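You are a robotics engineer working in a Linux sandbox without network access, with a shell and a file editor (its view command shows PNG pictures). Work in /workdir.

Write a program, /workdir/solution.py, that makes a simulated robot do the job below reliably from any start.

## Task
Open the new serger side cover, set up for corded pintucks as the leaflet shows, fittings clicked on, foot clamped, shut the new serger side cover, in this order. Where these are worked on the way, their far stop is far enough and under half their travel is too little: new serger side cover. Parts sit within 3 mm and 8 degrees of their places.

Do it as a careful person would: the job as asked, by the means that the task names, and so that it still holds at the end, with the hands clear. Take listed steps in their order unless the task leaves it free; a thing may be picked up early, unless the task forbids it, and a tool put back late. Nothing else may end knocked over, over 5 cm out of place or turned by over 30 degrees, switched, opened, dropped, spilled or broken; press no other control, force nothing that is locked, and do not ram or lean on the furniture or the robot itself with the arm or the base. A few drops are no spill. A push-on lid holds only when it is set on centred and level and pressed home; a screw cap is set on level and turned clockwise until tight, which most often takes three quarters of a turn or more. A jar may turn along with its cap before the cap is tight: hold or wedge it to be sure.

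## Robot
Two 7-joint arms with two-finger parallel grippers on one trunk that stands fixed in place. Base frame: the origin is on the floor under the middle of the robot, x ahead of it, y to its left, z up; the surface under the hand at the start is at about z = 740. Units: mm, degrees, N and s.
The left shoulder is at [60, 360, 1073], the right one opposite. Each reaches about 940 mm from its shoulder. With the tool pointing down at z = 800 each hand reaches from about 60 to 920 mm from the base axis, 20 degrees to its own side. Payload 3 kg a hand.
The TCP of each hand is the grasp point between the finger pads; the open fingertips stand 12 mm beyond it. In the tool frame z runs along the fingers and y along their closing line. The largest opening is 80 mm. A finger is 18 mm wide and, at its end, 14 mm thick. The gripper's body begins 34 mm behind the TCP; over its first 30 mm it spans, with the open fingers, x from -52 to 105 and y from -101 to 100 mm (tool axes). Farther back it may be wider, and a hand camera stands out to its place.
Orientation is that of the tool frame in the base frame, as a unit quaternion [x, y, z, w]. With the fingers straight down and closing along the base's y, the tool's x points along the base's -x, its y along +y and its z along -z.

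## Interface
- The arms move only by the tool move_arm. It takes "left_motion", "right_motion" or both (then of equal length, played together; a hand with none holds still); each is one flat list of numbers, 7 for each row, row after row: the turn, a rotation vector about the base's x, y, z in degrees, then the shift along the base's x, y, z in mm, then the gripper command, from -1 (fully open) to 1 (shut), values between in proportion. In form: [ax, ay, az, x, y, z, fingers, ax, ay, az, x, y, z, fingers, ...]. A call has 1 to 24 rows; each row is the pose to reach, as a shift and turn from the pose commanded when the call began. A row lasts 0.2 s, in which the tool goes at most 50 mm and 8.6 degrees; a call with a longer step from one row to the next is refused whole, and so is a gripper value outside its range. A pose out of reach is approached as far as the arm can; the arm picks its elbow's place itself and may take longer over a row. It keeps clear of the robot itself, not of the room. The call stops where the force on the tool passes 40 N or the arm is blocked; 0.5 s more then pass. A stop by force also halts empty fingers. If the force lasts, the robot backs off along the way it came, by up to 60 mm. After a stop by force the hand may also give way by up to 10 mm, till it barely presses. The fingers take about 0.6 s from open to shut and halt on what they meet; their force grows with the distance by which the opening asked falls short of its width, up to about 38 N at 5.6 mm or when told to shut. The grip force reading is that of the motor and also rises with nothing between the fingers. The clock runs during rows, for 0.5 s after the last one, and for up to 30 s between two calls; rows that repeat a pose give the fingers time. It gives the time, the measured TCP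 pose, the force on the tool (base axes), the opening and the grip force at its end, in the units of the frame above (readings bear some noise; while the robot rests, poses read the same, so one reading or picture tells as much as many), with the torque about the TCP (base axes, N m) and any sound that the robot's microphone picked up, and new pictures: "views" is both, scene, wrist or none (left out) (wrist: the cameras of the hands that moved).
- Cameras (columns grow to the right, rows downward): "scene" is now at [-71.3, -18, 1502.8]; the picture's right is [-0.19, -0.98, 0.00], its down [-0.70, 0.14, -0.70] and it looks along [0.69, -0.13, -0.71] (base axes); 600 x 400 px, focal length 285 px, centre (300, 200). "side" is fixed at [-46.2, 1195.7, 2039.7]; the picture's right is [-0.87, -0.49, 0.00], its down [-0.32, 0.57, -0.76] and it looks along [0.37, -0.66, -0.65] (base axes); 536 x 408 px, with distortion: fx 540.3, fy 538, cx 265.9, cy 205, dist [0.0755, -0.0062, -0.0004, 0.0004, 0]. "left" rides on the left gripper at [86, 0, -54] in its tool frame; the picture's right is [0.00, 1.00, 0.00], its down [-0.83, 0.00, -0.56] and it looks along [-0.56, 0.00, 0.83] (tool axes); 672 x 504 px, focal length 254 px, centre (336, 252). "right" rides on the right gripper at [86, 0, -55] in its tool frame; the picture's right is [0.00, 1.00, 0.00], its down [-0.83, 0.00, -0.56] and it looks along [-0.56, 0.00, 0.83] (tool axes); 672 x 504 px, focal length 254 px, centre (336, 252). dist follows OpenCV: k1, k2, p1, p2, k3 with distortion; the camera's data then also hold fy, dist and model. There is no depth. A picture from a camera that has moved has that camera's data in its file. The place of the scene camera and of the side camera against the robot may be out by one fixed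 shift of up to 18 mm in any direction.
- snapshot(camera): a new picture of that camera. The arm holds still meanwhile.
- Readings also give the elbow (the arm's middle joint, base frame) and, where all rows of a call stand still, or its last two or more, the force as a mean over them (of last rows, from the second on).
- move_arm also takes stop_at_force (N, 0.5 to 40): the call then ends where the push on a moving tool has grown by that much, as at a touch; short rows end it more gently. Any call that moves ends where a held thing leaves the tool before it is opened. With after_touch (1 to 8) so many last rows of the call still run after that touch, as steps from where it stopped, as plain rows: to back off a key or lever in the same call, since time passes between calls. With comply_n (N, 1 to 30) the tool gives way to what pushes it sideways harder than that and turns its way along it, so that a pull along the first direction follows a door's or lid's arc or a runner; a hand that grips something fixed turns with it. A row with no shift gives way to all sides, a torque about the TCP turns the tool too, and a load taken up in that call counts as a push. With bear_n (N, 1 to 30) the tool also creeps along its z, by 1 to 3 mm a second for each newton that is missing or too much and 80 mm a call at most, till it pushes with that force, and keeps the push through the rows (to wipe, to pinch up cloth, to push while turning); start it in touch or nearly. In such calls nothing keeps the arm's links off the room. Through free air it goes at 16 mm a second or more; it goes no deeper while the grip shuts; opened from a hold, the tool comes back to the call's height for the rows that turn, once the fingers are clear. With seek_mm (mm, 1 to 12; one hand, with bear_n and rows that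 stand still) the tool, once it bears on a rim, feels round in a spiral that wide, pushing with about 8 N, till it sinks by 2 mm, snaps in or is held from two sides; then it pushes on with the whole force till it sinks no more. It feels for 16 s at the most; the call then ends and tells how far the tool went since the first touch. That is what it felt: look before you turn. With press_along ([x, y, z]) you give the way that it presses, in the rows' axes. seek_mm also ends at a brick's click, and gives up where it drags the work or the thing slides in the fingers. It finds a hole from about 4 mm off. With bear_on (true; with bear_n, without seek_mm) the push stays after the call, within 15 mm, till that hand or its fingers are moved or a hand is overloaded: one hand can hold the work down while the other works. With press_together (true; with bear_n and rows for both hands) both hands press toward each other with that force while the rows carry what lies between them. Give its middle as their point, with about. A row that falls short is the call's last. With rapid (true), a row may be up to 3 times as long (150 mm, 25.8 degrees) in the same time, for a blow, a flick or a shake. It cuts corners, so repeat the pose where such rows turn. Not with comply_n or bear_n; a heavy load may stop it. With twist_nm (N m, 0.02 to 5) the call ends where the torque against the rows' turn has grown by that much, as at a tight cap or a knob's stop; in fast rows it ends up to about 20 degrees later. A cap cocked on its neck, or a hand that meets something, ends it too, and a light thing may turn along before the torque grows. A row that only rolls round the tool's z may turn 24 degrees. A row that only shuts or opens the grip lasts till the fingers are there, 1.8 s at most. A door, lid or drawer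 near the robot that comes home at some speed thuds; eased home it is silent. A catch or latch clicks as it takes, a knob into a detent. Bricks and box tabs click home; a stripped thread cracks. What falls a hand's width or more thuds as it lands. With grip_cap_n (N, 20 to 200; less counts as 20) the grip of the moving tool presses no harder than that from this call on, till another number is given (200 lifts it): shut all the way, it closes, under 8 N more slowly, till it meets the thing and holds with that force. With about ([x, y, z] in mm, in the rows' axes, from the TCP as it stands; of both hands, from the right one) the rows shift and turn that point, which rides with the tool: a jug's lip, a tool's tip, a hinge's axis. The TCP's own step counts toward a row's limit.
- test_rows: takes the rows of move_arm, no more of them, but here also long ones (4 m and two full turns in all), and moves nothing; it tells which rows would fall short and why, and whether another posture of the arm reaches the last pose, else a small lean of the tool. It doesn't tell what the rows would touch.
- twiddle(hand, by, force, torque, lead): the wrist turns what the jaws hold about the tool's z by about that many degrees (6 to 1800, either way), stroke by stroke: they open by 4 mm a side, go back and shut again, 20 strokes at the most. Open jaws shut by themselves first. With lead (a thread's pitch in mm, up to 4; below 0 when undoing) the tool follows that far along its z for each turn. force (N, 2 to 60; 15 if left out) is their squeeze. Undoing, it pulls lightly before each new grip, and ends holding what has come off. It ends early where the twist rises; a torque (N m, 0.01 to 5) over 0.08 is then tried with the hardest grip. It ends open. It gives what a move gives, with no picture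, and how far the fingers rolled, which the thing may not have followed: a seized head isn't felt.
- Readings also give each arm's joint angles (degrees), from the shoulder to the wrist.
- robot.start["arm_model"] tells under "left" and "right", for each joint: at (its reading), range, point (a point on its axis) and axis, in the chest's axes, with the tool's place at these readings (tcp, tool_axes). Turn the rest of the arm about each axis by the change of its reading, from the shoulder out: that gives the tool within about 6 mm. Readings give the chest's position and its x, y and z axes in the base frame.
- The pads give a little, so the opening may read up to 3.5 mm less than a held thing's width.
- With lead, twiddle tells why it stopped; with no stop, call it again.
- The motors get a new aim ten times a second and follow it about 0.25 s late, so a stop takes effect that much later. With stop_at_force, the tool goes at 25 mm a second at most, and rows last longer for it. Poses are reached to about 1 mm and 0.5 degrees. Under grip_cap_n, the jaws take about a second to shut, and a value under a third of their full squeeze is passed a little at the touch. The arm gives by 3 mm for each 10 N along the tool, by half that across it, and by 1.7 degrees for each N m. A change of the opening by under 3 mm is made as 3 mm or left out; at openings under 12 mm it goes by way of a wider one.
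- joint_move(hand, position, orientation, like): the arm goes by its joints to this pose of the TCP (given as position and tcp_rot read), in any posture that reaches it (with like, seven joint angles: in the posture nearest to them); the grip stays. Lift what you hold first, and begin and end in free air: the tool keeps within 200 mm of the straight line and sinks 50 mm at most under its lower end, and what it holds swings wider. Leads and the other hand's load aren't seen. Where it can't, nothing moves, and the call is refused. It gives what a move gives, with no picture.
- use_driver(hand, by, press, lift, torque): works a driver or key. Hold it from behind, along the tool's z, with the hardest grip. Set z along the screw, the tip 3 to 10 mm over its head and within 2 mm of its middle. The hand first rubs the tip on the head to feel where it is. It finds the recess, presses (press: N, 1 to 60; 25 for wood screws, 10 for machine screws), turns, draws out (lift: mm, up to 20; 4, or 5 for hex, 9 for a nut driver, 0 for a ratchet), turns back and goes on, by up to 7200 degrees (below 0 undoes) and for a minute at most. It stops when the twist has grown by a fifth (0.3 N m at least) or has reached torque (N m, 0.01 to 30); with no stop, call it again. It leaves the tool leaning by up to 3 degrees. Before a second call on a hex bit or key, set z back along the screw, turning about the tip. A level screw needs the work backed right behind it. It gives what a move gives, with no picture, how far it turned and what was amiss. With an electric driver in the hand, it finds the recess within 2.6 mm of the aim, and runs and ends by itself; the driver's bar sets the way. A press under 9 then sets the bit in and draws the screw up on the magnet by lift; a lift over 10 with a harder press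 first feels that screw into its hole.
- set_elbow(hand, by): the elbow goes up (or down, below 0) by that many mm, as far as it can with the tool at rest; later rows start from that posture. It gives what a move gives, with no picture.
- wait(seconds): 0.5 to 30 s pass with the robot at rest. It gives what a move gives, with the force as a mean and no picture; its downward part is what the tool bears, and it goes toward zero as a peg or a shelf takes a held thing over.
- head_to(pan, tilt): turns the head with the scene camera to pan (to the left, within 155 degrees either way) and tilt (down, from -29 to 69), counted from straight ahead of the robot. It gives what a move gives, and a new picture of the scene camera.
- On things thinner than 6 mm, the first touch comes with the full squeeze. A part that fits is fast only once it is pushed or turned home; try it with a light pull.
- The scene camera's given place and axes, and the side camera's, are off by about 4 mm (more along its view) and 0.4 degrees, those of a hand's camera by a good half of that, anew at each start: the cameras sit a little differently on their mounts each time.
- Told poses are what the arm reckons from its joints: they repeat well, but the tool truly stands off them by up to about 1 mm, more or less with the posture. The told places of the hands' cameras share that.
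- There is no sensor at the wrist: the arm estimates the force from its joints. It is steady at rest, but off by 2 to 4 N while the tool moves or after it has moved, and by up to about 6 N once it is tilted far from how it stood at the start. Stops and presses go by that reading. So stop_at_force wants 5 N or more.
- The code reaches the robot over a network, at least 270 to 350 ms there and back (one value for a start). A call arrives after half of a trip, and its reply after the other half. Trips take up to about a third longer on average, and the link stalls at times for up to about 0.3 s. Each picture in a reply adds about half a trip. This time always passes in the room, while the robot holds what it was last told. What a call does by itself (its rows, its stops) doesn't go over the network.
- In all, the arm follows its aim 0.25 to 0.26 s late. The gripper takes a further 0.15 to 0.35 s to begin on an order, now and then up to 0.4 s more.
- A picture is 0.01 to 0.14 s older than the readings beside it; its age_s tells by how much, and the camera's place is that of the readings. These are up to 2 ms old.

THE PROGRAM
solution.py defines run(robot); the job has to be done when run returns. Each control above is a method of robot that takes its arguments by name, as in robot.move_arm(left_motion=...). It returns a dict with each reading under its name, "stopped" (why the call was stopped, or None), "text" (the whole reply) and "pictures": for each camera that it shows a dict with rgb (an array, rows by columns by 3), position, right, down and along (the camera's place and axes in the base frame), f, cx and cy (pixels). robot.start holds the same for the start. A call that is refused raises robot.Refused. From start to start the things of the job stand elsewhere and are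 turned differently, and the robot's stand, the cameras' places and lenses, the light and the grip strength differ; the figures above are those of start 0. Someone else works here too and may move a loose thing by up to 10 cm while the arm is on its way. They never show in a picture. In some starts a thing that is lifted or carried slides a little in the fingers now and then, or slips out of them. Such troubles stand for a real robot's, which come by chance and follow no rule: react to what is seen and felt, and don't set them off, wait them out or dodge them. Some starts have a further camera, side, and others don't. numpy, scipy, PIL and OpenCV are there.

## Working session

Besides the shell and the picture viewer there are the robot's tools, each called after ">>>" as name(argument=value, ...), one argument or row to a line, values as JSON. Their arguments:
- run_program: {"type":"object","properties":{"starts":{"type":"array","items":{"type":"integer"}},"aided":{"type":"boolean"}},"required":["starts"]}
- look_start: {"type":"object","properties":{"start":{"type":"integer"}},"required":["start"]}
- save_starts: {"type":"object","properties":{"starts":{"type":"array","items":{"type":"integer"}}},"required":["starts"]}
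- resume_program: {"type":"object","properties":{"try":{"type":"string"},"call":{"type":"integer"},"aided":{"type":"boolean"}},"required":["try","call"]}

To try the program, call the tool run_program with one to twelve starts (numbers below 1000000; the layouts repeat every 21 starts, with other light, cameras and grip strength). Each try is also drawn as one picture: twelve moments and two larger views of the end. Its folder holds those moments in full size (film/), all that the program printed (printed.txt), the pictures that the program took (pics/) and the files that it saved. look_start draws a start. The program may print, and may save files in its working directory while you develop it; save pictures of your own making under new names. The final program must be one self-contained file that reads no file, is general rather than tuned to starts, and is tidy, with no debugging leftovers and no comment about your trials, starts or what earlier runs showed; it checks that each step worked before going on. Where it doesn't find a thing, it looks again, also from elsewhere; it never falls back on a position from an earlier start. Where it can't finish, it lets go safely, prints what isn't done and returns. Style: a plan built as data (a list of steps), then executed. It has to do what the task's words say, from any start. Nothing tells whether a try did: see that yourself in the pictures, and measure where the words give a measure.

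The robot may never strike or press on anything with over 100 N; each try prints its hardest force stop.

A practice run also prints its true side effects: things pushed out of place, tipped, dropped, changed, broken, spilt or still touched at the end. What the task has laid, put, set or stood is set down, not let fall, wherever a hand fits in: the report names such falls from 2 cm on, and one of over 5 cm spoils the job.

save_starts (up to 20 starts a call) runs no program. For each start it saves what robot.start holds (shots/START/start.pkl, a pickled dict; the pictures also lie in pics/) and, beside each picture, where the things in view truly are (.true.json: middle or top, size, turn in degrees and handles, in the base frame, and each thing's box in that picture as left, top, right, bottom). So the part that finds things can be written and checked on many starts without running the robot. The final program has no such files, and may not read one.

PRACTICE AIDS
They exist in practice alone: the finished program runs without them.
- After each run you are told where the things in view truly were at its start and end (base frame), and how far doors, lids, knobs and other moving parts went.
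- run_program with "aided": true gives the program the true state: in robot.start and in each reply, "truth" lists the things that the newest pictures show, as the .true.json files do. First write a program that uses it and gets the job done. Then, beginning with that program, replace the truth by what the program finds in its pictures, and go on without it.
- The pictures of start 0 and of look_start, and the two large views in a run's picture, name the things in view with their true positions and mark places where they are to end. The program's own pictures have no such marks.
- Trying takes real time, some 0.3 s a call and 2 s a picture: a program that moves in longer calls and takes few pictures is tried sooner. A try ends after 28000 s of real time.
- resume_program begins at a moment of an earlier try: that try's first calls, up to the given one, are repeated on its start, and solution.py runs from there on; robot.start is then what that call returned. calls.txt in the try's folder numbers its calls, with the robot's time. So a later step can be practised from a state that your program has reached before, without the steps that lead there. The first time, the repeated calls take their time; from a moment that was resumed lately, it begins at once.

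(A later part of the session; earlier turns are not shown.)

```bash
cd /workdir; ls; wc -l src/*.py
```

```text
__pycache__
ba.py
built.py
cal0_left.npy
cal0_right.npy
dev.py
devtail.py
e1.py
e2.py
e3.py
e4.py
e_tmp.py
ed.py
exp
geo.py
lay.py
lg.sh
mk.sh
mont.py
ortho.py
pics
rs.sh
runinfo.sh
runs
shots
solution.py
src
start0
t2.py
t_bar.py
t_bed.py
t_bed2.py
t_bench.py
t_cache.py
t_cal.py
t_choose.py
t_close.py
t_col.py
t_dbg.py
t_dbg2.py
t_drop.py
t_fin.py
t_find.py
t_fit.py
t_fixed.py
t_hold.py
t_ik.py
t_lay.py
t_lie.py
t_lint.py
t_mach.py
t_mouth.py
t_near.py
t_pl.py
t_place.py
t_plb.py
t_plc.py
t_plv.py
t_run.py
t_self.py
t_shape.py
t_sim.py
t_stage.py
t_stand.py
t_state.py
t_survey.py
t_tmp.py
t_var.py
v
xlib.py
   156 src/a_math.py
   146 src/b_body.py
   103 src/c_scene.py
   305 src/d_hand.py
   105 src/e_eye.py
   200 src/f_fit.py
    62 src/f_mount.py
   202 src/g_parts.py
   307 src/h_bench.py
   190 src/i_stance.py
   354 src/j_work.py
   296 src/k_job.py
  2426 total
```

```bash
cd /workdir; cat src/k_job.py
```

```text
# ---------------------------------------------------------------- the steps

FOOT_READY, FOOT_SEAT = level(-64, -70.4, BED, -90), level(-30.1, -70.2, BED, -90)
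GUIDE_READY, GUIDE_SEAT = level(-116, -118, BED, -42), level(-74.4, -66.6, 849, -90)
TOE_GRASP = placed(pointing(90, 48), vec(0, -16, 1.3), PAD_TIP)


class Job(Worker):
    """Each step raises Trouble unless it has seen, felt or heard that it worked, and may then be begun anew."""

    def survey(self):
        self.stand_clear()
        views = self.look_round(self.whim * CHANCE.uniform((-20, -20, -10), (20, 20, 0)))
        found = calibrate((self.left, self.right), views)
        self.bench.find_all(views)
        self.bench.map_clutter(views, found)
        self.first_views, foot, guide = views, self.parts["foot"], self.parts["guide"]
        unseen = [part for part in self.parts.values() if part.pose is None and part.kind is not STAND]
        for part in unseen:
            part.seen = guide.located().middle() if part is foot else self.bench.serger.at((0, -200, TABLE))
            if not (part is foot and self.spot(foot, foot.seen)):
                self.seek(part, views)
        if unseen:
            self.bench.map_clutter(views, found)

    def see_at_plate(self, hand, part):
        """Measures the foot or the guide against the needle plate. Returns its pose on the serger."""
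        self.open_to(hand, OPEN)
        self.travel(hand, self.on_serger(-115, -70, 925, 0, 0, (0, 0, 0)))
        view = hand.look()
        self.bench.find_plate(view)
        starts = [part.pose.shifted(by * self.bench.plate.R[:, 0]) for by in (0, -3, 3, -7)]
        score, pose = best_fit([view], part.kind.shape, starts, (3, 3, 0, 0, 0, 4), reaches=(6, 4, 2, 1.5))
        if score < 0.55:
            self.inspect(part)
            raise Trouble(f"the {part.name} isn't where it was put")
        part.pose = pose
        return self.bench.plate.inverse() @ pose

    def lay(self, name, place):
        """Lays the foot or the guide ready on the bed, unless it lies there about as it should."""
        part, place = self.parts[name], self.bench.serger @ place
        if part.pose is None or not part.is_at(place, 40):
            self.inspect(part)
        if not part.is_at(place, 12) or abs(wrapped(part.pose.yaw - place.yaw)) > 15:
            self.bring([part], [Spot([place], ("bed", "cover top"), 12)])

    def cover_grasp(self, angle):
        handle = self.bench.cover_frame(angle).at((-29.5, 5.5, 83))
        return placed(pointing(self.bench.serger.yaw + 90, angle / 5 - 80), handle, (7, 0, 8))

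    def swing_cover(self, angle):
        hand, start, heard = self.left, self.bench.cover, len(self.rig.sounds)
        arc = [self.cover_grasp(a) for a in np.linspace(start, angle + 3, int(abs(angle - start) / 2) + 2)]
        self.open_to(hand, 56)
        self.travel(hand, arc[0].backed(45), arc)
        with self.reaching_in(hand):
            hand.touch(arc[0], 5, 12)
            self.close_on(hand, "cover's handle", 40)
            hand.play(arc[1:] + arc[-1:])
            for beyond in range(1, -11, -2) if angle == 0 else ():
                if self.rig.heard(heard) or not hand.go(self.cover_grasp(beyond), step=1.5):
                    break
            self.bench.cover = float(min(np.arange(0, COVER_TRAVEL + 1),
                                         key=lambda a: np.linalg.norm(self.cover_grasp(a).p - hand.pose.p)))
            if hand.gap < 30 or abs(self.bench.cover - angle) > 4 or angle == 0 and not self.rig.heard(heard):
                raise Trouble("the cover hasn't come along")
        self.bench.cover = angle

    @contextlib.contextmanager
    def by_the_toe(self, hand, pose):
        """Grips the foot's toe just over the plate, from the tool's pose for that. Gives the lift to slide it with."""
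        back = self.bench.serger.R @ vec(-25, 0, 15)
        self.open_to(hand, 30)
        self.travel(hand, pose.shifted(back), [pose])
        hand.go_exactly(pose.shifted(4 * Z), step=8)
        hand.touch(pose.shifted(-4 * Z), 1)
        lift = (hand.pose.p[2] - pose.p[2] + 0.3) * Z
        with self.reaching_in(hand, back):
            hand.go_exactly(pose.shifted(lift))
            self.close_on(hand, "foot", 18)
            try:
                yield lift + 0.4 * Z
            finally:
                moved = hand.pose @ TOE_GRASP.inverse()
                self.parts["foot"].pose = level(*moved.p[:2], BED, moved.yaw)

    def toe_hand(self):
        return self.handiest([self.bench.serger @ place @ TOE_GRASP for place in (FOOT_READY, FOOT_SEAT)])

    def slide_foot(self):
        hand, foot, serger = self.toe_hand(), self.parts["foot"], self.bench.serger
        if not foot.is_at(serger @ FOOT_SEAT, 25):
            self.lay("foot", FOOT_READY)
        self.see_at_plate(hand, foot)
        pose, goal = foot.pose @ TOE_GRASP, self.bench.plate @ FOOT_SEAT @ TOE_GRASP
        for _ in range(4):
            with self.by_the_toe(hand, pose) as lift:
                if (np.abs((goal.p - pose.p) @ serger.R[:, :2]) > (22, 3)).any():
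                    hand.go_exactly(goal.shifted(lift - 20 * serger.R[:, 0]), step=2, stop_at_force=15)
                hand.go_exactly(goal.shifted(lift), step=1.5, stop_at_force=15)
            seen = self.see_at_plate(hand, foot)
            error = FOOT_SEAT.p - seen.p
            if np.abs(error[:2]).max() < 1.1 and abs(seen.yaw - FOOT_SEAT.yaw) < 2.5:
                return
            pose, goal = goal, goal.shifted(serger.R @ (error * (1, 1, 0)))
        raise Trouble("the foot doesn't come to its place under the presser bar")

    def lever_push(self, angle, lift=0.0):
        u, _, z = Pose(LEVER_PIVOT, turn(Y, -angle)).at((-23, 0, 0))
        return self.on_serger(u - 10, 37.2, z + 8 + lift, 90, -78, (-9, 0, 12))

    def clamp_foot(self):
        hand, aside = self.left, 35 * self.bench.serger.R[:, 1]
        self.open_to(hand, 0)
        self.travel(hand, self.lever_push(0, 12).shifted(aside), [self.lever_push(0), self.lever_push(60)])
        hand.go_exactly(self.lever_push(0, 6), step=6, stop_at_force=9)
        heard = len(self.rig.sounds)
        with self.reaching_in(hand, self.lever_push(45, 6), self.lever_push(45, 8).shifted(aside)):
            hand.play([self.lever_push(angle) for angle in range(0, 41, 3)])
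            for angle in range(45, 90, 6):
                clicked = self.rig.heard(heard)
                if not hand.go(self.lever_push(angle), step=1.3) or clicked:
                    break
        if not self.rig.heard(heard):
            raise Trouble("the lever hasn't clicked down")

    def try_foot(self):
        """Tries the foot with a light pull and push, which also draws its pin into the notch from just beside it."""
        hand, foot = self.toe_hand(), self.parts["foot"]
        error = FOOT_SEAT.p[0] - self.see_at_plate(hand, foot).p[0]
        onward = math.copysign(1, error) * self.bench.serger.R[:, 0]
        with self.by_the_toe(hand, foot.pose @ TOE_GRASP):
            start, reached = hand.aim, []
            for by in (3, -2, 3):
                hand.go(start.shifted((abs(error) + by) * onward), step=1)
                reached.append(hand.pose.p @ onward)
            hand.go(start.shifted(abs(error) * onward), step=1)
        if np.ptp(reached) > 2.2 or np.linalg.norm((self.see_at_plate(hand, foot).p - FOOT_SEAT.p)[:2]) > 1.8:
            raise Trouble("the foot isn't held")
        foot.loose = False

    @staticmethod
    def tube_grasp(guide, height):
        return guide @ placed(pointing(90, 40), vec(4, -1, height), PAD_TIP)

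    def drop_in_guide(self):
        """Takes the guide by its tube, the only grip that has room at the pocket, and lowers it in."""
        hand, guide = self.right, self.parts["guide"]
        pose, seat = self.tube_grasp(guide.pose, 6), self.bench.plate @ GUIDE_SEAT
        self.open_to(hand, 14)
        self.travel(hand, pose.shifted(25 * Z), [pose, self.tube_grasp(seat, 16), self.tube_grasp(seat, 6)])
        hand.go_exactly(pose.shifted(12 * Z), step=8)
        hand.must_go(pose.shifted(3 * Z), step=4)
        hand.touch(pose.shifted(-4 * Z), 0.7, 5)
        height = 6.6 + hand.pose.p[2] - pose.p[2]
        with self.reaching_in(hand, pose.shifted(25 * Z)):
            if abs(height - 6.4) > 2.5:
                raise Trouble("the fingers don't come down beside the guide's tube")
            hand.go(self.tube_grasp(guide.pose, height))
            self.close_on(hand, "guide", 9.5)
            self.hold = Hold(hand, guide, pose)
        goal = self.tube_grasp(seat, height)
        hand.must_go(hand.aim.shifted(4 * Z), goal.shifted(10 * Z), step=9)
        for offset in ((0, 0), (-1.2, 0), (1.2, 0), (0, 1.2), (0, -1.2), (-2.4, 0), (2.4, 0)):
            if self.set_down(goal.shifted(seat.R @ vec(*offset[::-1], 0)), 7) < 3.5:
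                break
        self.let_go(15, hand.pose.shifted(22 * Z))

    def seat_guide(self):
        hand, guide = self.right, self.parts["guide"]
        if not guide.is_at(self.bench.serger @ GUIDE_SEAT, 8):
            self.lay("guide", GUIDE_READY)
        in_pocket = np.linalg.norm((self.see_at_plate(hand, guide).p - GUIDE_SEAT.p)[:2]) < 4
        if not in_pocket:
            self.drop_in_guide()
        hand.grip(0)
        top = placed(pointing(self.bench.serger.yaw, 40), guide.pose.at((4, 0, 15.3)), PAD_TIP)
        if in_pocket:
            self.travel(hand, top.shifted(20 * Z), [top])
        if not self.press_on(hand, top):
            raise Trouble("the guide hasn't snapped in")
        guide.pose, guide.loose = self.bench.plate @ GUIDE_SEAT, False

    def mount(self, names, pin, height, snaps=False):
        """Puts one of the named parts on a pin. A holder may slide down the last bit, where no hand fits in."""
        parts, seat = [self.parts[name] for name in names if self.parts[name].loose], self.bench.seat(pin, height)
        self.bring(parts, [seat] + [seat.raised(8), seat.raised(17)] * (parts[0].kind is HOLDER), snaps).loose = False

    def in_mast(self, angle, rise, cost):
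        return Spot([self.bench.serger @ level(*MAST, MAST_TOP - BAR_DEPTH, 90 + angle)], ("mast",), rise, cost)

    def raise_bar(self):
        self.bring([self.parts["bar"]],
                   [self.in_mast(angle, BAR_DEPTH + 20, 0.03 * abs(angle)) for angle in range(-180, 180, 20)])

    def bar_askew(self):
        return wrapped(self.parts["bar"].located().pose.yaw - self.bench.serger.yaw - 90)

    def turn_bar(self):
        bar = self.parts["bar"]
        self.raise_bar()
        for _ in range(6):
            self.inspect(bar)
            if abs(self.bar_askew()) < 3:
                return
            masts = [self.in_mast(share * self.bar_askew(), 0, 6 * share) for share in (0, 0.3, 0.55, 0.75)]
            _, _, take, leave = self.chooser().next_leg([bar], masts)
            hand, angle = take.hand, wrapped(leave.place.yaw - bar.pose.yaw)
            arc = [spun(take.pose, part, bar.pose.p) for part in np.linspace(0, angle, int(abs(angle) / 4) + 2)]
            while len(arc) > 3 and hand.arm_room(self.bench.solids(), arc) < 0:
                del arc[-2:]
            pose = self.approach(bar, take, arc)
            arc = [pose @ take.pose.inverse() @ turned for turned in arc]
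            with self.reaching_in(hand, take.empty):
                hand.touch(pose, 6, 12)
                self.close_on(hand, "thread bar", take.grasp.gap)
                hand.play(arc + arc[-1:])
                bar.pose = spun(bar.pose, heading(hand.pose.R[:, 2]) - heading(pose.R[:, 2]), bar.pose.p)
        raise Trouble("the thread bar doesn't come round")

    def click_bar(self):
        hand, bar = self.right, self.parts["bar"]
        if bar.loose:
            crown = bar.located().pose.at((0, 0, 177))
            tops = (placed(pointing(azimuth + 180, tilt), crown, (-9, 0, 12))
                    for tilt in (-50, -65, -35) for azimuth in self.bench.serger.yaw + vec(0, 20, 40, -20))
            self.open_to(hand, 0)
            top = next((top for top in tops if self.try_travel(hand, top.shifted(25 * Z), [top])), None)
            if top is None or not self.press_on(hand, top):
                self.turn_bar()
                raise Trouble("the thread bar hasn't snapped in")
            bar.loose = False
        self.inspect(bar)
        if abs(self.bar_askew()) > 7:
            raise Trouble("the thread bar has snapped in askew")

    def stand_clear(self):
        for hand in (self.left, self.right):
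            self.park(hand)


# ---------------------------------------------------------------- the plan

HOLDERS = ("holder 1", "holder 2", "holder 3")
PLAN = [
    ("look the table over", Job.survey),
    ("lay the foot ready on the needle plate", Job.lay, "foot", FOOT_READY),
    ("lay the guide ready on the bed", Job.lay, "guide", GUIDE_READY),
    ("open the side cover", Job.swing_cover, COVER_TRAVEL),
    ("slide the foot under the presser bar", Job.slide_foot),
    ("clamp the foot with the lever", Job.clamp_foot),
    ("try the foot with a light pull", Job.try_foot),
    ("click the guide into its pocket", Job.seat_guide),
    ("put a cone holder on the middle pin", Job.mount, HOLDERS, 1, DECK),
    ("put a cone holder on the left pin", Job.mount, HOLDERS, 0, DECK),
    ("put a cone holder on the right pin", Job.mount, HOLDERS, 2, DECK),
    ("put the yellow cone on the middle pin", Job.mount, ["yellow cone"], 1, DECK + 4),
    ("put the orange cone on the left pin", Job.mount, ["orange cone"], 0, DECK + 4),
    ("put the blue cone on the right pin", Job.mount, ["blue cone"], 2, DECK + 4),
    ("put the cord reel on the front pin", Job.mount, ["reel"], 3, DECK),
    ("click the cap on over the reel", Job.mount, ["cap"], 3, DECK + 36, True),
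    ("stand the thread bar in the mast", Job.raise_bar),
    ("turn the bar's long arm to the left", Job.turn_bar),
    ("click the bar home", Job.click_bar),
    ("shut the side cover", Job.swing_cover, 0.0),
    ("take the hands clear", Job.stand_clear)]
TRIES = 8


def carry_out(job, title, action, *arguments):
    """Does one step, beginning anew after each trouble. False if it can't be done."""
    for attempt in range(TRIES):
        try:
            job.whim = min(attempt, 3.0)
            if attempt:
                job.recover()
            action(job, *arguments)
            print(f"done: {title}")
            return True
        except Exception as trouble:
            print(f"trouble: {title}: {trouble}")
    return False


def run(robot):
    job = Job(robot)
    for number, step in enumerate(PLAN):
        if not carry_out(job, *step):
            for action in (job.free_hands, job.stand_clear):
                    action()
            print("not done:", "; ".join(title for title, *_ in PLAN[number:]))
            return
```

```bash
cd /workdir; cat src/j_work.py
```

```text
# ---------------------------------------------------------------- the moves that the steps are made of

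OUTLOOKS = {
    "left": [(430, 330, 1220, -10, 8), (380, 90, 1200, 15, 22), (620, 230, 1220, 20, -20), (620, 440, 1200, -60, 10),
             (680, 300, 1200, -105, -8)],
    "right": [(430, -450, 1220, 5, 8), (380, -190, 1200, -5, 22), (660, -380, 1220, -30, -20),
              (560, -750, 1200, -20, 10), (620, -620, 1200, 60, 10), (700, -500, 1200, 105, -8)]}
AIMS = [(35, 0, 55), (35, 0, 110), (-50, 0, 140)]
NOOKS = [(-90, -250, TABLE), (-165, -100, TABLE), (0, -350, TABLE), (110, -385, TABLE), (225, -270, TABLE),
         (170, -110, TABLE), (20, -130, BED), (-70, -70, BED), (120, -230, DECK), (0, 110, TABLE)]


def way_in(stance):
    """Where a loaded hand begins to take a stance, and the poses from there on."""
    first, *rest = (stance.pose.shifted(by) for by in reversed(stance.loaded))
    return first, [*rest, stance.pose]


class Hold:
    """A part in a hand, how it lies in the tool's frame, and the stances in which it could be put back."""

    def __init__(self, hand, part, meant, *back):
        """The pads have centred the part, even if the tool is not quite where it was meant to be."""
        self.hand, self.part, self.gap, self.back = hand, part, hand.gap, back
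        self.settle((hand.pose.inverse() @ part.pose).shifted(-hand.pose.local(meant.p)[1] * Y))
        part.unplace()

    def settle(self, pose):
        self.pose, self.hand.load = pose, carried(self.part.kind.balls, pose)

    def is_lost(self):
        return self.hand.load is NO_LOAD or self.hand.gap < self.gap / 2

    def grasp(self):
        tool = self.pose.inverse()
        return Grasp(tool.R, tool.at(PAD_MIDDLE), self.gap)

    def tool_for(self, leave):
        """The tool's pose that brings the part where a stance lets it go, as it lies in the fingers now."""
        return leave.pose @ leave.grasp.straight.inverse() @ self.pose.inverse()

    def check(self):
        """Looks at the part in the fingers, and follows up any slide; they hide too much of the smallest parts."""
        if self.is_lost():
            raise Trouble(f"the {self.part.name} has slipped out of the fingers")
        if self.part.kind in (FOOT, GUIDE):
            return
        view, tool, shape = self.hand.look(), self.hand.pose, self.part.kind.shape
        still, _ = best_fit([view], shape, [tool @ self.pose], (0.4, 0.4, 0.4, 0.2, 0.2, 0.2), reaches=(3, 2))
        starts = [tool @ Pose((0, 0, 0), turn(Y, lean)) @ self.pose for lean in (0, -6, 6)]
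        slides = [0 * Z, -4 * Z, -8 * Z, *np.outer((4, 8, 13, 19), tool.R[:, 2])]
        score, pose = best_fit([view], shape, [start.shifted(by) for start in starts for by in slides],
                               (2, 0.5, 2, 0.5, 3, 0.5), axes=tool.R, reaches=(6, 4, 2, 2))
        if score > max(still + 0.2, SURE):
            self.settle(tool.inverse() @ pose)
        if self.part.kind is BAR and (tool @ self.pose).upright:
            self.sight_tip(view)

    def sight_tip(self, view):
        """The stem's sides tell in which direction its tip lies from the camera, and its blunt end how far away."""
        pose = self.hand.pose @ self.pose
        sight = unit((pose.p - view.pose.p) * (1, 1, 0))
        starts = [pose.shifted(by * np.cross(sight, Z)) for by in (0, -2, 2, -4, 4)]
        score, pose = best_fit([view], STEM, starts, (1, 1, 0, 0, 0, 0), reaches=(3, 2, 1.5))
        end = end_of_rod(view, pose.at(45 * Z), pose.p)
        if end is not None and abs(farther := (view.at_height(end, pose.p[2] + 2) - pose.p) @ sight + 3) < 15:
            pose = pose.shifted(farther * sight)
        if score > SURE:
            self.settle(self.hand.pose.inverse() @ pose)


class Worker:
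    """Both hands at the bench."""

    def __init__(self, robot):
        self.rig, self.bench, self.hold, self.first_views, self.whim = Rig(robot), Bench(), None, [], 0.0
        self.left, self.right, self.parts = self.rig.left, self.rig.right, self.bench.parts

    def on_serger(self, u, v, z, azimuth, tilt, tip=PAD_TIP):
        return self.bench.serger @ placed(pointing(azimuth, tilt), vec(u, v, z), tip)

    def other(self, hand):
        return self.right if hand is self.left else self.left

    def obstacles(self, hand, *without):
        return self.bench.solids(*without) + [self.other(hand).bulk()]

    def chooser(self):
        return Chooser(self.bench, (self.right, self.left), self.whim)

    def handiest(self, way):
        """The hand whose arm takes a way most easily."""
        return max((self.left, self.right), key=lambda hand: max(
            (merit for merit, *_ in hand.postures_for(self.bench.solids(), way)), default=-np.inf))

    def try_travel(self, hand, goal, then=()):
        """Parks the other hand, and goes to a pose from which those after it can be reached. False if it can't."""
        if goal is not hand.home:
            self.park(self.other(hand))
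        solids = self.obstacles(hand)
        route = hand.plan(solids, goal, then)
        if route:
            hand.take_route(solids, route)
        return route is not None

    def park(self, hand):
        if np.linalg.norm(hand.pose.p - hand.home.p) > 10 and not self.try_travel(hand, hand.home):
            raise Trouble(f"the {hand.side} hand finds no way back")

    def travel(self, hand, goal, then=()):
        if not self.try_travel(hand, goal, then):
            raise Trouble(f"the {hand.side} hand finds no way")

    def open_to(self, hand, opening):
        """Sets the opening of the empty hand; at its home, if there is no room for that where it is."""
        if opening > hand.gap and clearance(self.obstacles(hand), carried(hand_balls(opening), hand.pose)) < 3:
            self.park(hand)
        if opening != hand.opening:
            hand.grip(opening)

    def look_round(self, shift=0 * Z):
        """Views of the table from above."""
        views = []
        for hand in (self.left, self.right):
            self.open_to(hand, OPEN)
            for *place, azimuth, tilt in OUTLOOKS[hand.side]:
                if self.try_travel(hand, Pose(place, pointing(azimuth, tilt)).shifted(shift)):
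                    views.append(hand.look())
        return views

    def look_at(self, point, size, count):
        """Close views of something at a point, from directions well apart."""
        views, machine = [], self.bench.named(*SERGER_BODY, *COVER_BODY)
        for hand in sorted((self.left, self.right), key=lambda hand: np.linalg.norm(hand.home.p - point)):
            for aim, tilt, roll in itertools.product(AIMS, (0, 30, -30, -60), (-45, 0, 45, -90, 90, -135, 135)):
                pose = placed(pointing(hand.middle + roll * hand.chain.handed, tilt), point, aim + size / 2 * Z)
                eye = pose.at(HAND_CAMERA.p)
                wanted = len(views) < count and all(unit(eye - point) @ unit(view.pose.p - point) < 0.85
                                                    for view in views)
                if wanted and hand.chain.spare(pose) > 0 and unhidden(eye, point + 10 * Z, machine):
                    self.open_to(hand, OPEN)
                    if self.try_travel(hand, pose):
                        views.append(hand.look())
        return views

    def spot(self, part, point, count=2):
        """Finds a part from close by, round a point. False if it isn't there."""
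        views = self.look_at(point, part.kind.size, count)
        if not (part.pose and part.pose.upright and self.bench.measure(part, views, least=0.8) or
                self.bench.find(part, views, around(point, 130, 3), True)):
            part.pose = None
        return part.pose is not None

    def inspect(self, part):
        part.seen = part.middle()
        self.spot(part, part.seen)
        part.located()

    def follow_up(self, hand, part, pose):
        """Measures a part where it should be now: from where the hand is, or else from other sides."""
        part.pose = pose
        if not self.bench.measure(part, [hand.look()]):
            self.inspect(part)

    def review(self, view):
        moved = self.bench.review(view)
        if moved:
            raise Trouble(f"no longer in its place: {', '.join(moved)}")
        return view

    def approach(self, part, take, onward):
        """Brings the empty hand before a part, measuring it anew on the way. Returns the pose to grip it in.

        The arm takes a posture in which it can go on through the onward poses.
        """
        hand, entry, views = take.hand, take.pose.shifted(take.empty), []
        part.pose = take.place
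        self.open_to(hand, take.grasp.opening)
        if any(self.try_travel(hand, entry.shifted(far), [entry, take.pose])
               for far in (take.empty + 40 * Z, 90 * Z, 1.5 * take.empty)):
            views.append(self.review(hand.look()))
        self.travel(hand, entry, [take.pose, *onward])
        views.append(self.review(hand.look()))
        if not self.bench.measure(part, views[-1:]) or not self.bench.measure(part, views, (3, 2, 2)):
            self.inspect(part)
            raise Trouble(f"the {part.name} wasn't seen as expected")
        change = take.place.inverse() @ part.pose
        if max(np.linalg.norm(change.p), np.linalg.norm(rotation_vector(change.R))) > 6:
            raise Trouble(f"the {part.name} has moved")
        pose = part.pose @ take.grasp
        hand.go_exactly(pose.shifted(take.empty), step=10)
        return pose

    @contextlib.contextmanager
    def reaching_in(self, hand, *way_out):
        """However the work inside ends, the hand opens as before and comes out, unless it has taken a part.

        The way out is made of poses, or of shifts from where the hand then is.
        """
        opening = hand.opening
        try:
            yield
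        finally:
            if self.hold is None:
                hand.grip(opening)
                hand.go(*(leg if isinstance(leg, Pose) else hand.aim.shifted(leg)
                          for leg in way_out or [hand.aim.backed(45)]), step=10)

    def close_on(self, hand, what, gap):
        hand.grip(0)
        if abs(hand.gap - gap) > 0.1 * gap + 2:
            raise Trouble(f"the fingers have missed the {what}")

    def let_go(self, opening, *way_out):
        hand, part = self.hold.hand, self.hold.part
        part.pose, hand.load, self.hold = hand.pose @ self.hold.pose, NO_LOAD, None
        hand.grip(opening)
        hand.must_go(*way_out, step=10)

    def set_down(self, goal, height=20.0, slack=3.0):
        """Lowers the held part from over its place till it stands. Returns how high it has come to rest."""
        hand = self.hold.hand
        hand.go_exactly(goal.shifted(height * Z), step=10)
        hand.touch(goal.shifted(-slack * Z), 4 if height > 20 else 2)
        return hand.pose.p[2] - goal.p[2]

    def feel_in(self, goal, height):
        """Feels round for the hole that the held part has missed, and lowers it to the goal."""
        hand = self.hold.hand
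        hand.play([hand.aim] * 2, bear_n=10, seek_mm=5, press_along=[0, 0, -1])
        hand.aim = hand.pose
        goal = Pose((*hand.pose.p[:2], goal.p[2]), goal.R)
        if hand.pose.p[2] - goal.p[2] < height - 1.5:
            hand.touch(goal.shifted(-3 * Z))
        return hand.pose.p[2] - goal.p[2]

    def pick(self, part, take):
        hand, pose = take.hand, self.approach(part, take, [take.pose.shifted(by) for by in take.loaded])
        with self.reaching_in(hand, hand.aim):
            if hand.touch(pose, 6, 12) > 3:
                raise Trouble(f"something is in the way to the {part.name}")
            self.close_on(hand, part.name, take.grasp.gap)
            part.pose = pose @ take.grasp.straight.inverse()
            self.hold = Hold(hand, part, pose, take)
        hand.must_go(*[hand.aim.shifted(by) for by in take.loaded], step=12)

    def press_on(self, hand, top):
        """Presses down with the tips of the shut fingers, from just over a pose. True if something has snapped home."""
        hand.go_exactly(top.shifted(5 * Z), step=5)
        with self.reaching_in(hand, top.shifted(25 * Z)):
            hand.touch(top.shifted(-5 * Z), 1, 5)
            return hand.press()

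    def onto_flat(self, leave):
        goal = self.hold.tool_for(leave)
        for by in leave.loaded[:0:-1]:
            leave.hand.must_go(goal.shifted(by), goal.shifted(leave.loaded[0]), step=12)
        self.set_down(goal, min(leave.spot.rise - 3, 15), 4)

    def onto_pin(self, leave):
        goal, rise = self.hold.tool_for(leave), leave.spot.rise
        height = self.set_down(goal, rise - 4, 3 if leave.spot.offset is ORIGIN else 0)
        if height > 6 and self.feel_in(goal, height) > 6:
            leave.hand.go(goal.shifted(rise * Z), step=10)
            raise Trouble(f"the {self.hold.part.name} doesn't go down on its pin")

    def into_mast(self, leave):
        """Aims by the mast's mouth, with the camera that has sighted the stem's tip; then tries round that spot."""
        hand, rise = leave.hand, leave.spot.rise
        hand.go_exactly(self.hold.tool_for(leave).shifted((rise - 12) * Z), step=10)
        view, mouth = hand.look(), Pose(leave.place.at(BAR_DEPTH * Z))
        starts = [mouth.shifted(by) for by in (0 * Z, *rings((2.5, 0), count=5))]
        score, seen = best_fit([view], MOUTH, starts, (2, 2, 0, 0, 0, 0), reaches=(3, 2, 1.5))
        aim = level(*(seen.p - mouth.p) * (score > SURE), heading(mouth.p - view.pose.p))
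        for offset in aim.at([0 * Z, *rings((3, 0), count=6), *rings((5.5, 0), count=10)]):
            goal = self.hold.tool_for(leave).shifted(offset)
            if -4 < self.set_down(goal, rise - 12, 7) < 8:
                return
            hand.must_go(goal.shifted(rise * Z), step=10)
            self.hold.check()
        raise Trouble("the thread bar doesn't go into the mast")

    def put(self, leave, snaps=False):
        """Brings the held part to a spot, lets it go there, and measures where it has come to rest."""
        hand, part, ground = leave.hand, self.hold.part, leave.spot.ground[0]
        self.travel(hand, *way_in(leave))
        self.hold.check()
        (self.into_mast if ground == "mast" else self.onto_pin if ground.startswith("pin") else self.onto_flat)(leave)
        snapped = not snaps or hand.press()
        self.let_go(leave.grasp.opening, hand.pose.shifted(leave.empty))
        self.follow_up(hand, part, leave.place)
        if not snapped:
            raise Trouble(f"the {part.name} hasn't snapped on")

    def bring(self, parts, targets, snaps=False):
        """Brings one of the parts to one of the targets, in as many carries as it takes. Returns that part."""
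        for _ in range(8):
            there = [part for part in parts if not snaps and part.is_at(targets[0].poses[0], 4)]
            if there:
                return there[0]
            _, part, take, leave = self.chooser().next_leg(parts, targets)
            self.pick(part, take)
            self.put(leave, snaps and leave.spot in targets)
            if leave.spot in targets:
                if not part.is_at(leave.place, 4 if leave.spot.ground[0] != "bed" else 12):
                    raise Trouble(f"the {part.name} doesn't stand where it was put")
                return part
        raise Trouble(f"the {parts[0].name} doesn't get to its place")

    def seek(self, part, views):
        """Looks closely wherever the views suggest that a lost part is, and then where they can't see."""
        for pose in self.bench.candidates(part, views, around(part.seen, 500, 5), True)[:4]:
            self.bench.note(part, pose)
            if self.spot(part, part.middle()):
                return
        nooks = self.bench.serger.at(NOOKS)
        below = vec(*part.seen[:2], min(part.seen[2], self.bench.floor_at(part.seen) + 10))
        for point in [below, *sorted(nooks, key=lambda nook: np.linalg.norm((nook - part.seen)[:2]))]:
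            if self.spot(part, point, 1) and self.spot(part, part.middle()):
                return

    def search(self):
        """Looks the table over again, for what is lost and for whatever that has hit."""
        views = self.look_round()
        for view in views:
            view.compare(min(self.first_views, key=lambda first: np.linalg.norm(first.pose.p - view.pose.p)))
        for part in self.parts.values():
            large = part.kind not in (FOOT, GUIDE, STAND)
            if part.loose and part.pose and large and not self.bench.measure(part, views):
                part.unplace()
        for part in sorted(self.parts.values(), key=lambda part: -part.kind.size):
            if part.pose is None and part.kind is not STAND:
                self.seek(part, views)

    def free_hands(self):
        """Puts down what is held, at the first free place that there is a way to, or else where it was taken from."""
        hold = self.hold
        if hold and hold.is_lost():
            hold.part.seen = hold.hand.pose.at(hold.pose.at(hold.part.kind.shape.middle))
            hold.hand.load, self.hold = NO_LOAD, None
        elif hold:
            stances = itertools.chain(self.chooser().ways_down(hold.hand, hold.part, hold.grasp()), hold.back)
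            leave = next((leave for leave in stances if self.try_travel(hold.hand, *way_in(leave))), None)
            if leave is None:
                raise Trouble(f"there is no place to put the {hold.part.name} down")
            self.put(leave)

    def recover(self):
        """After a trouble: frees the hands, and finds again what has been lost sight of."""
        self.free_hands()
        if self.first_views and any(part.pose is None for part in self.parts.values()):
            self.search()
```

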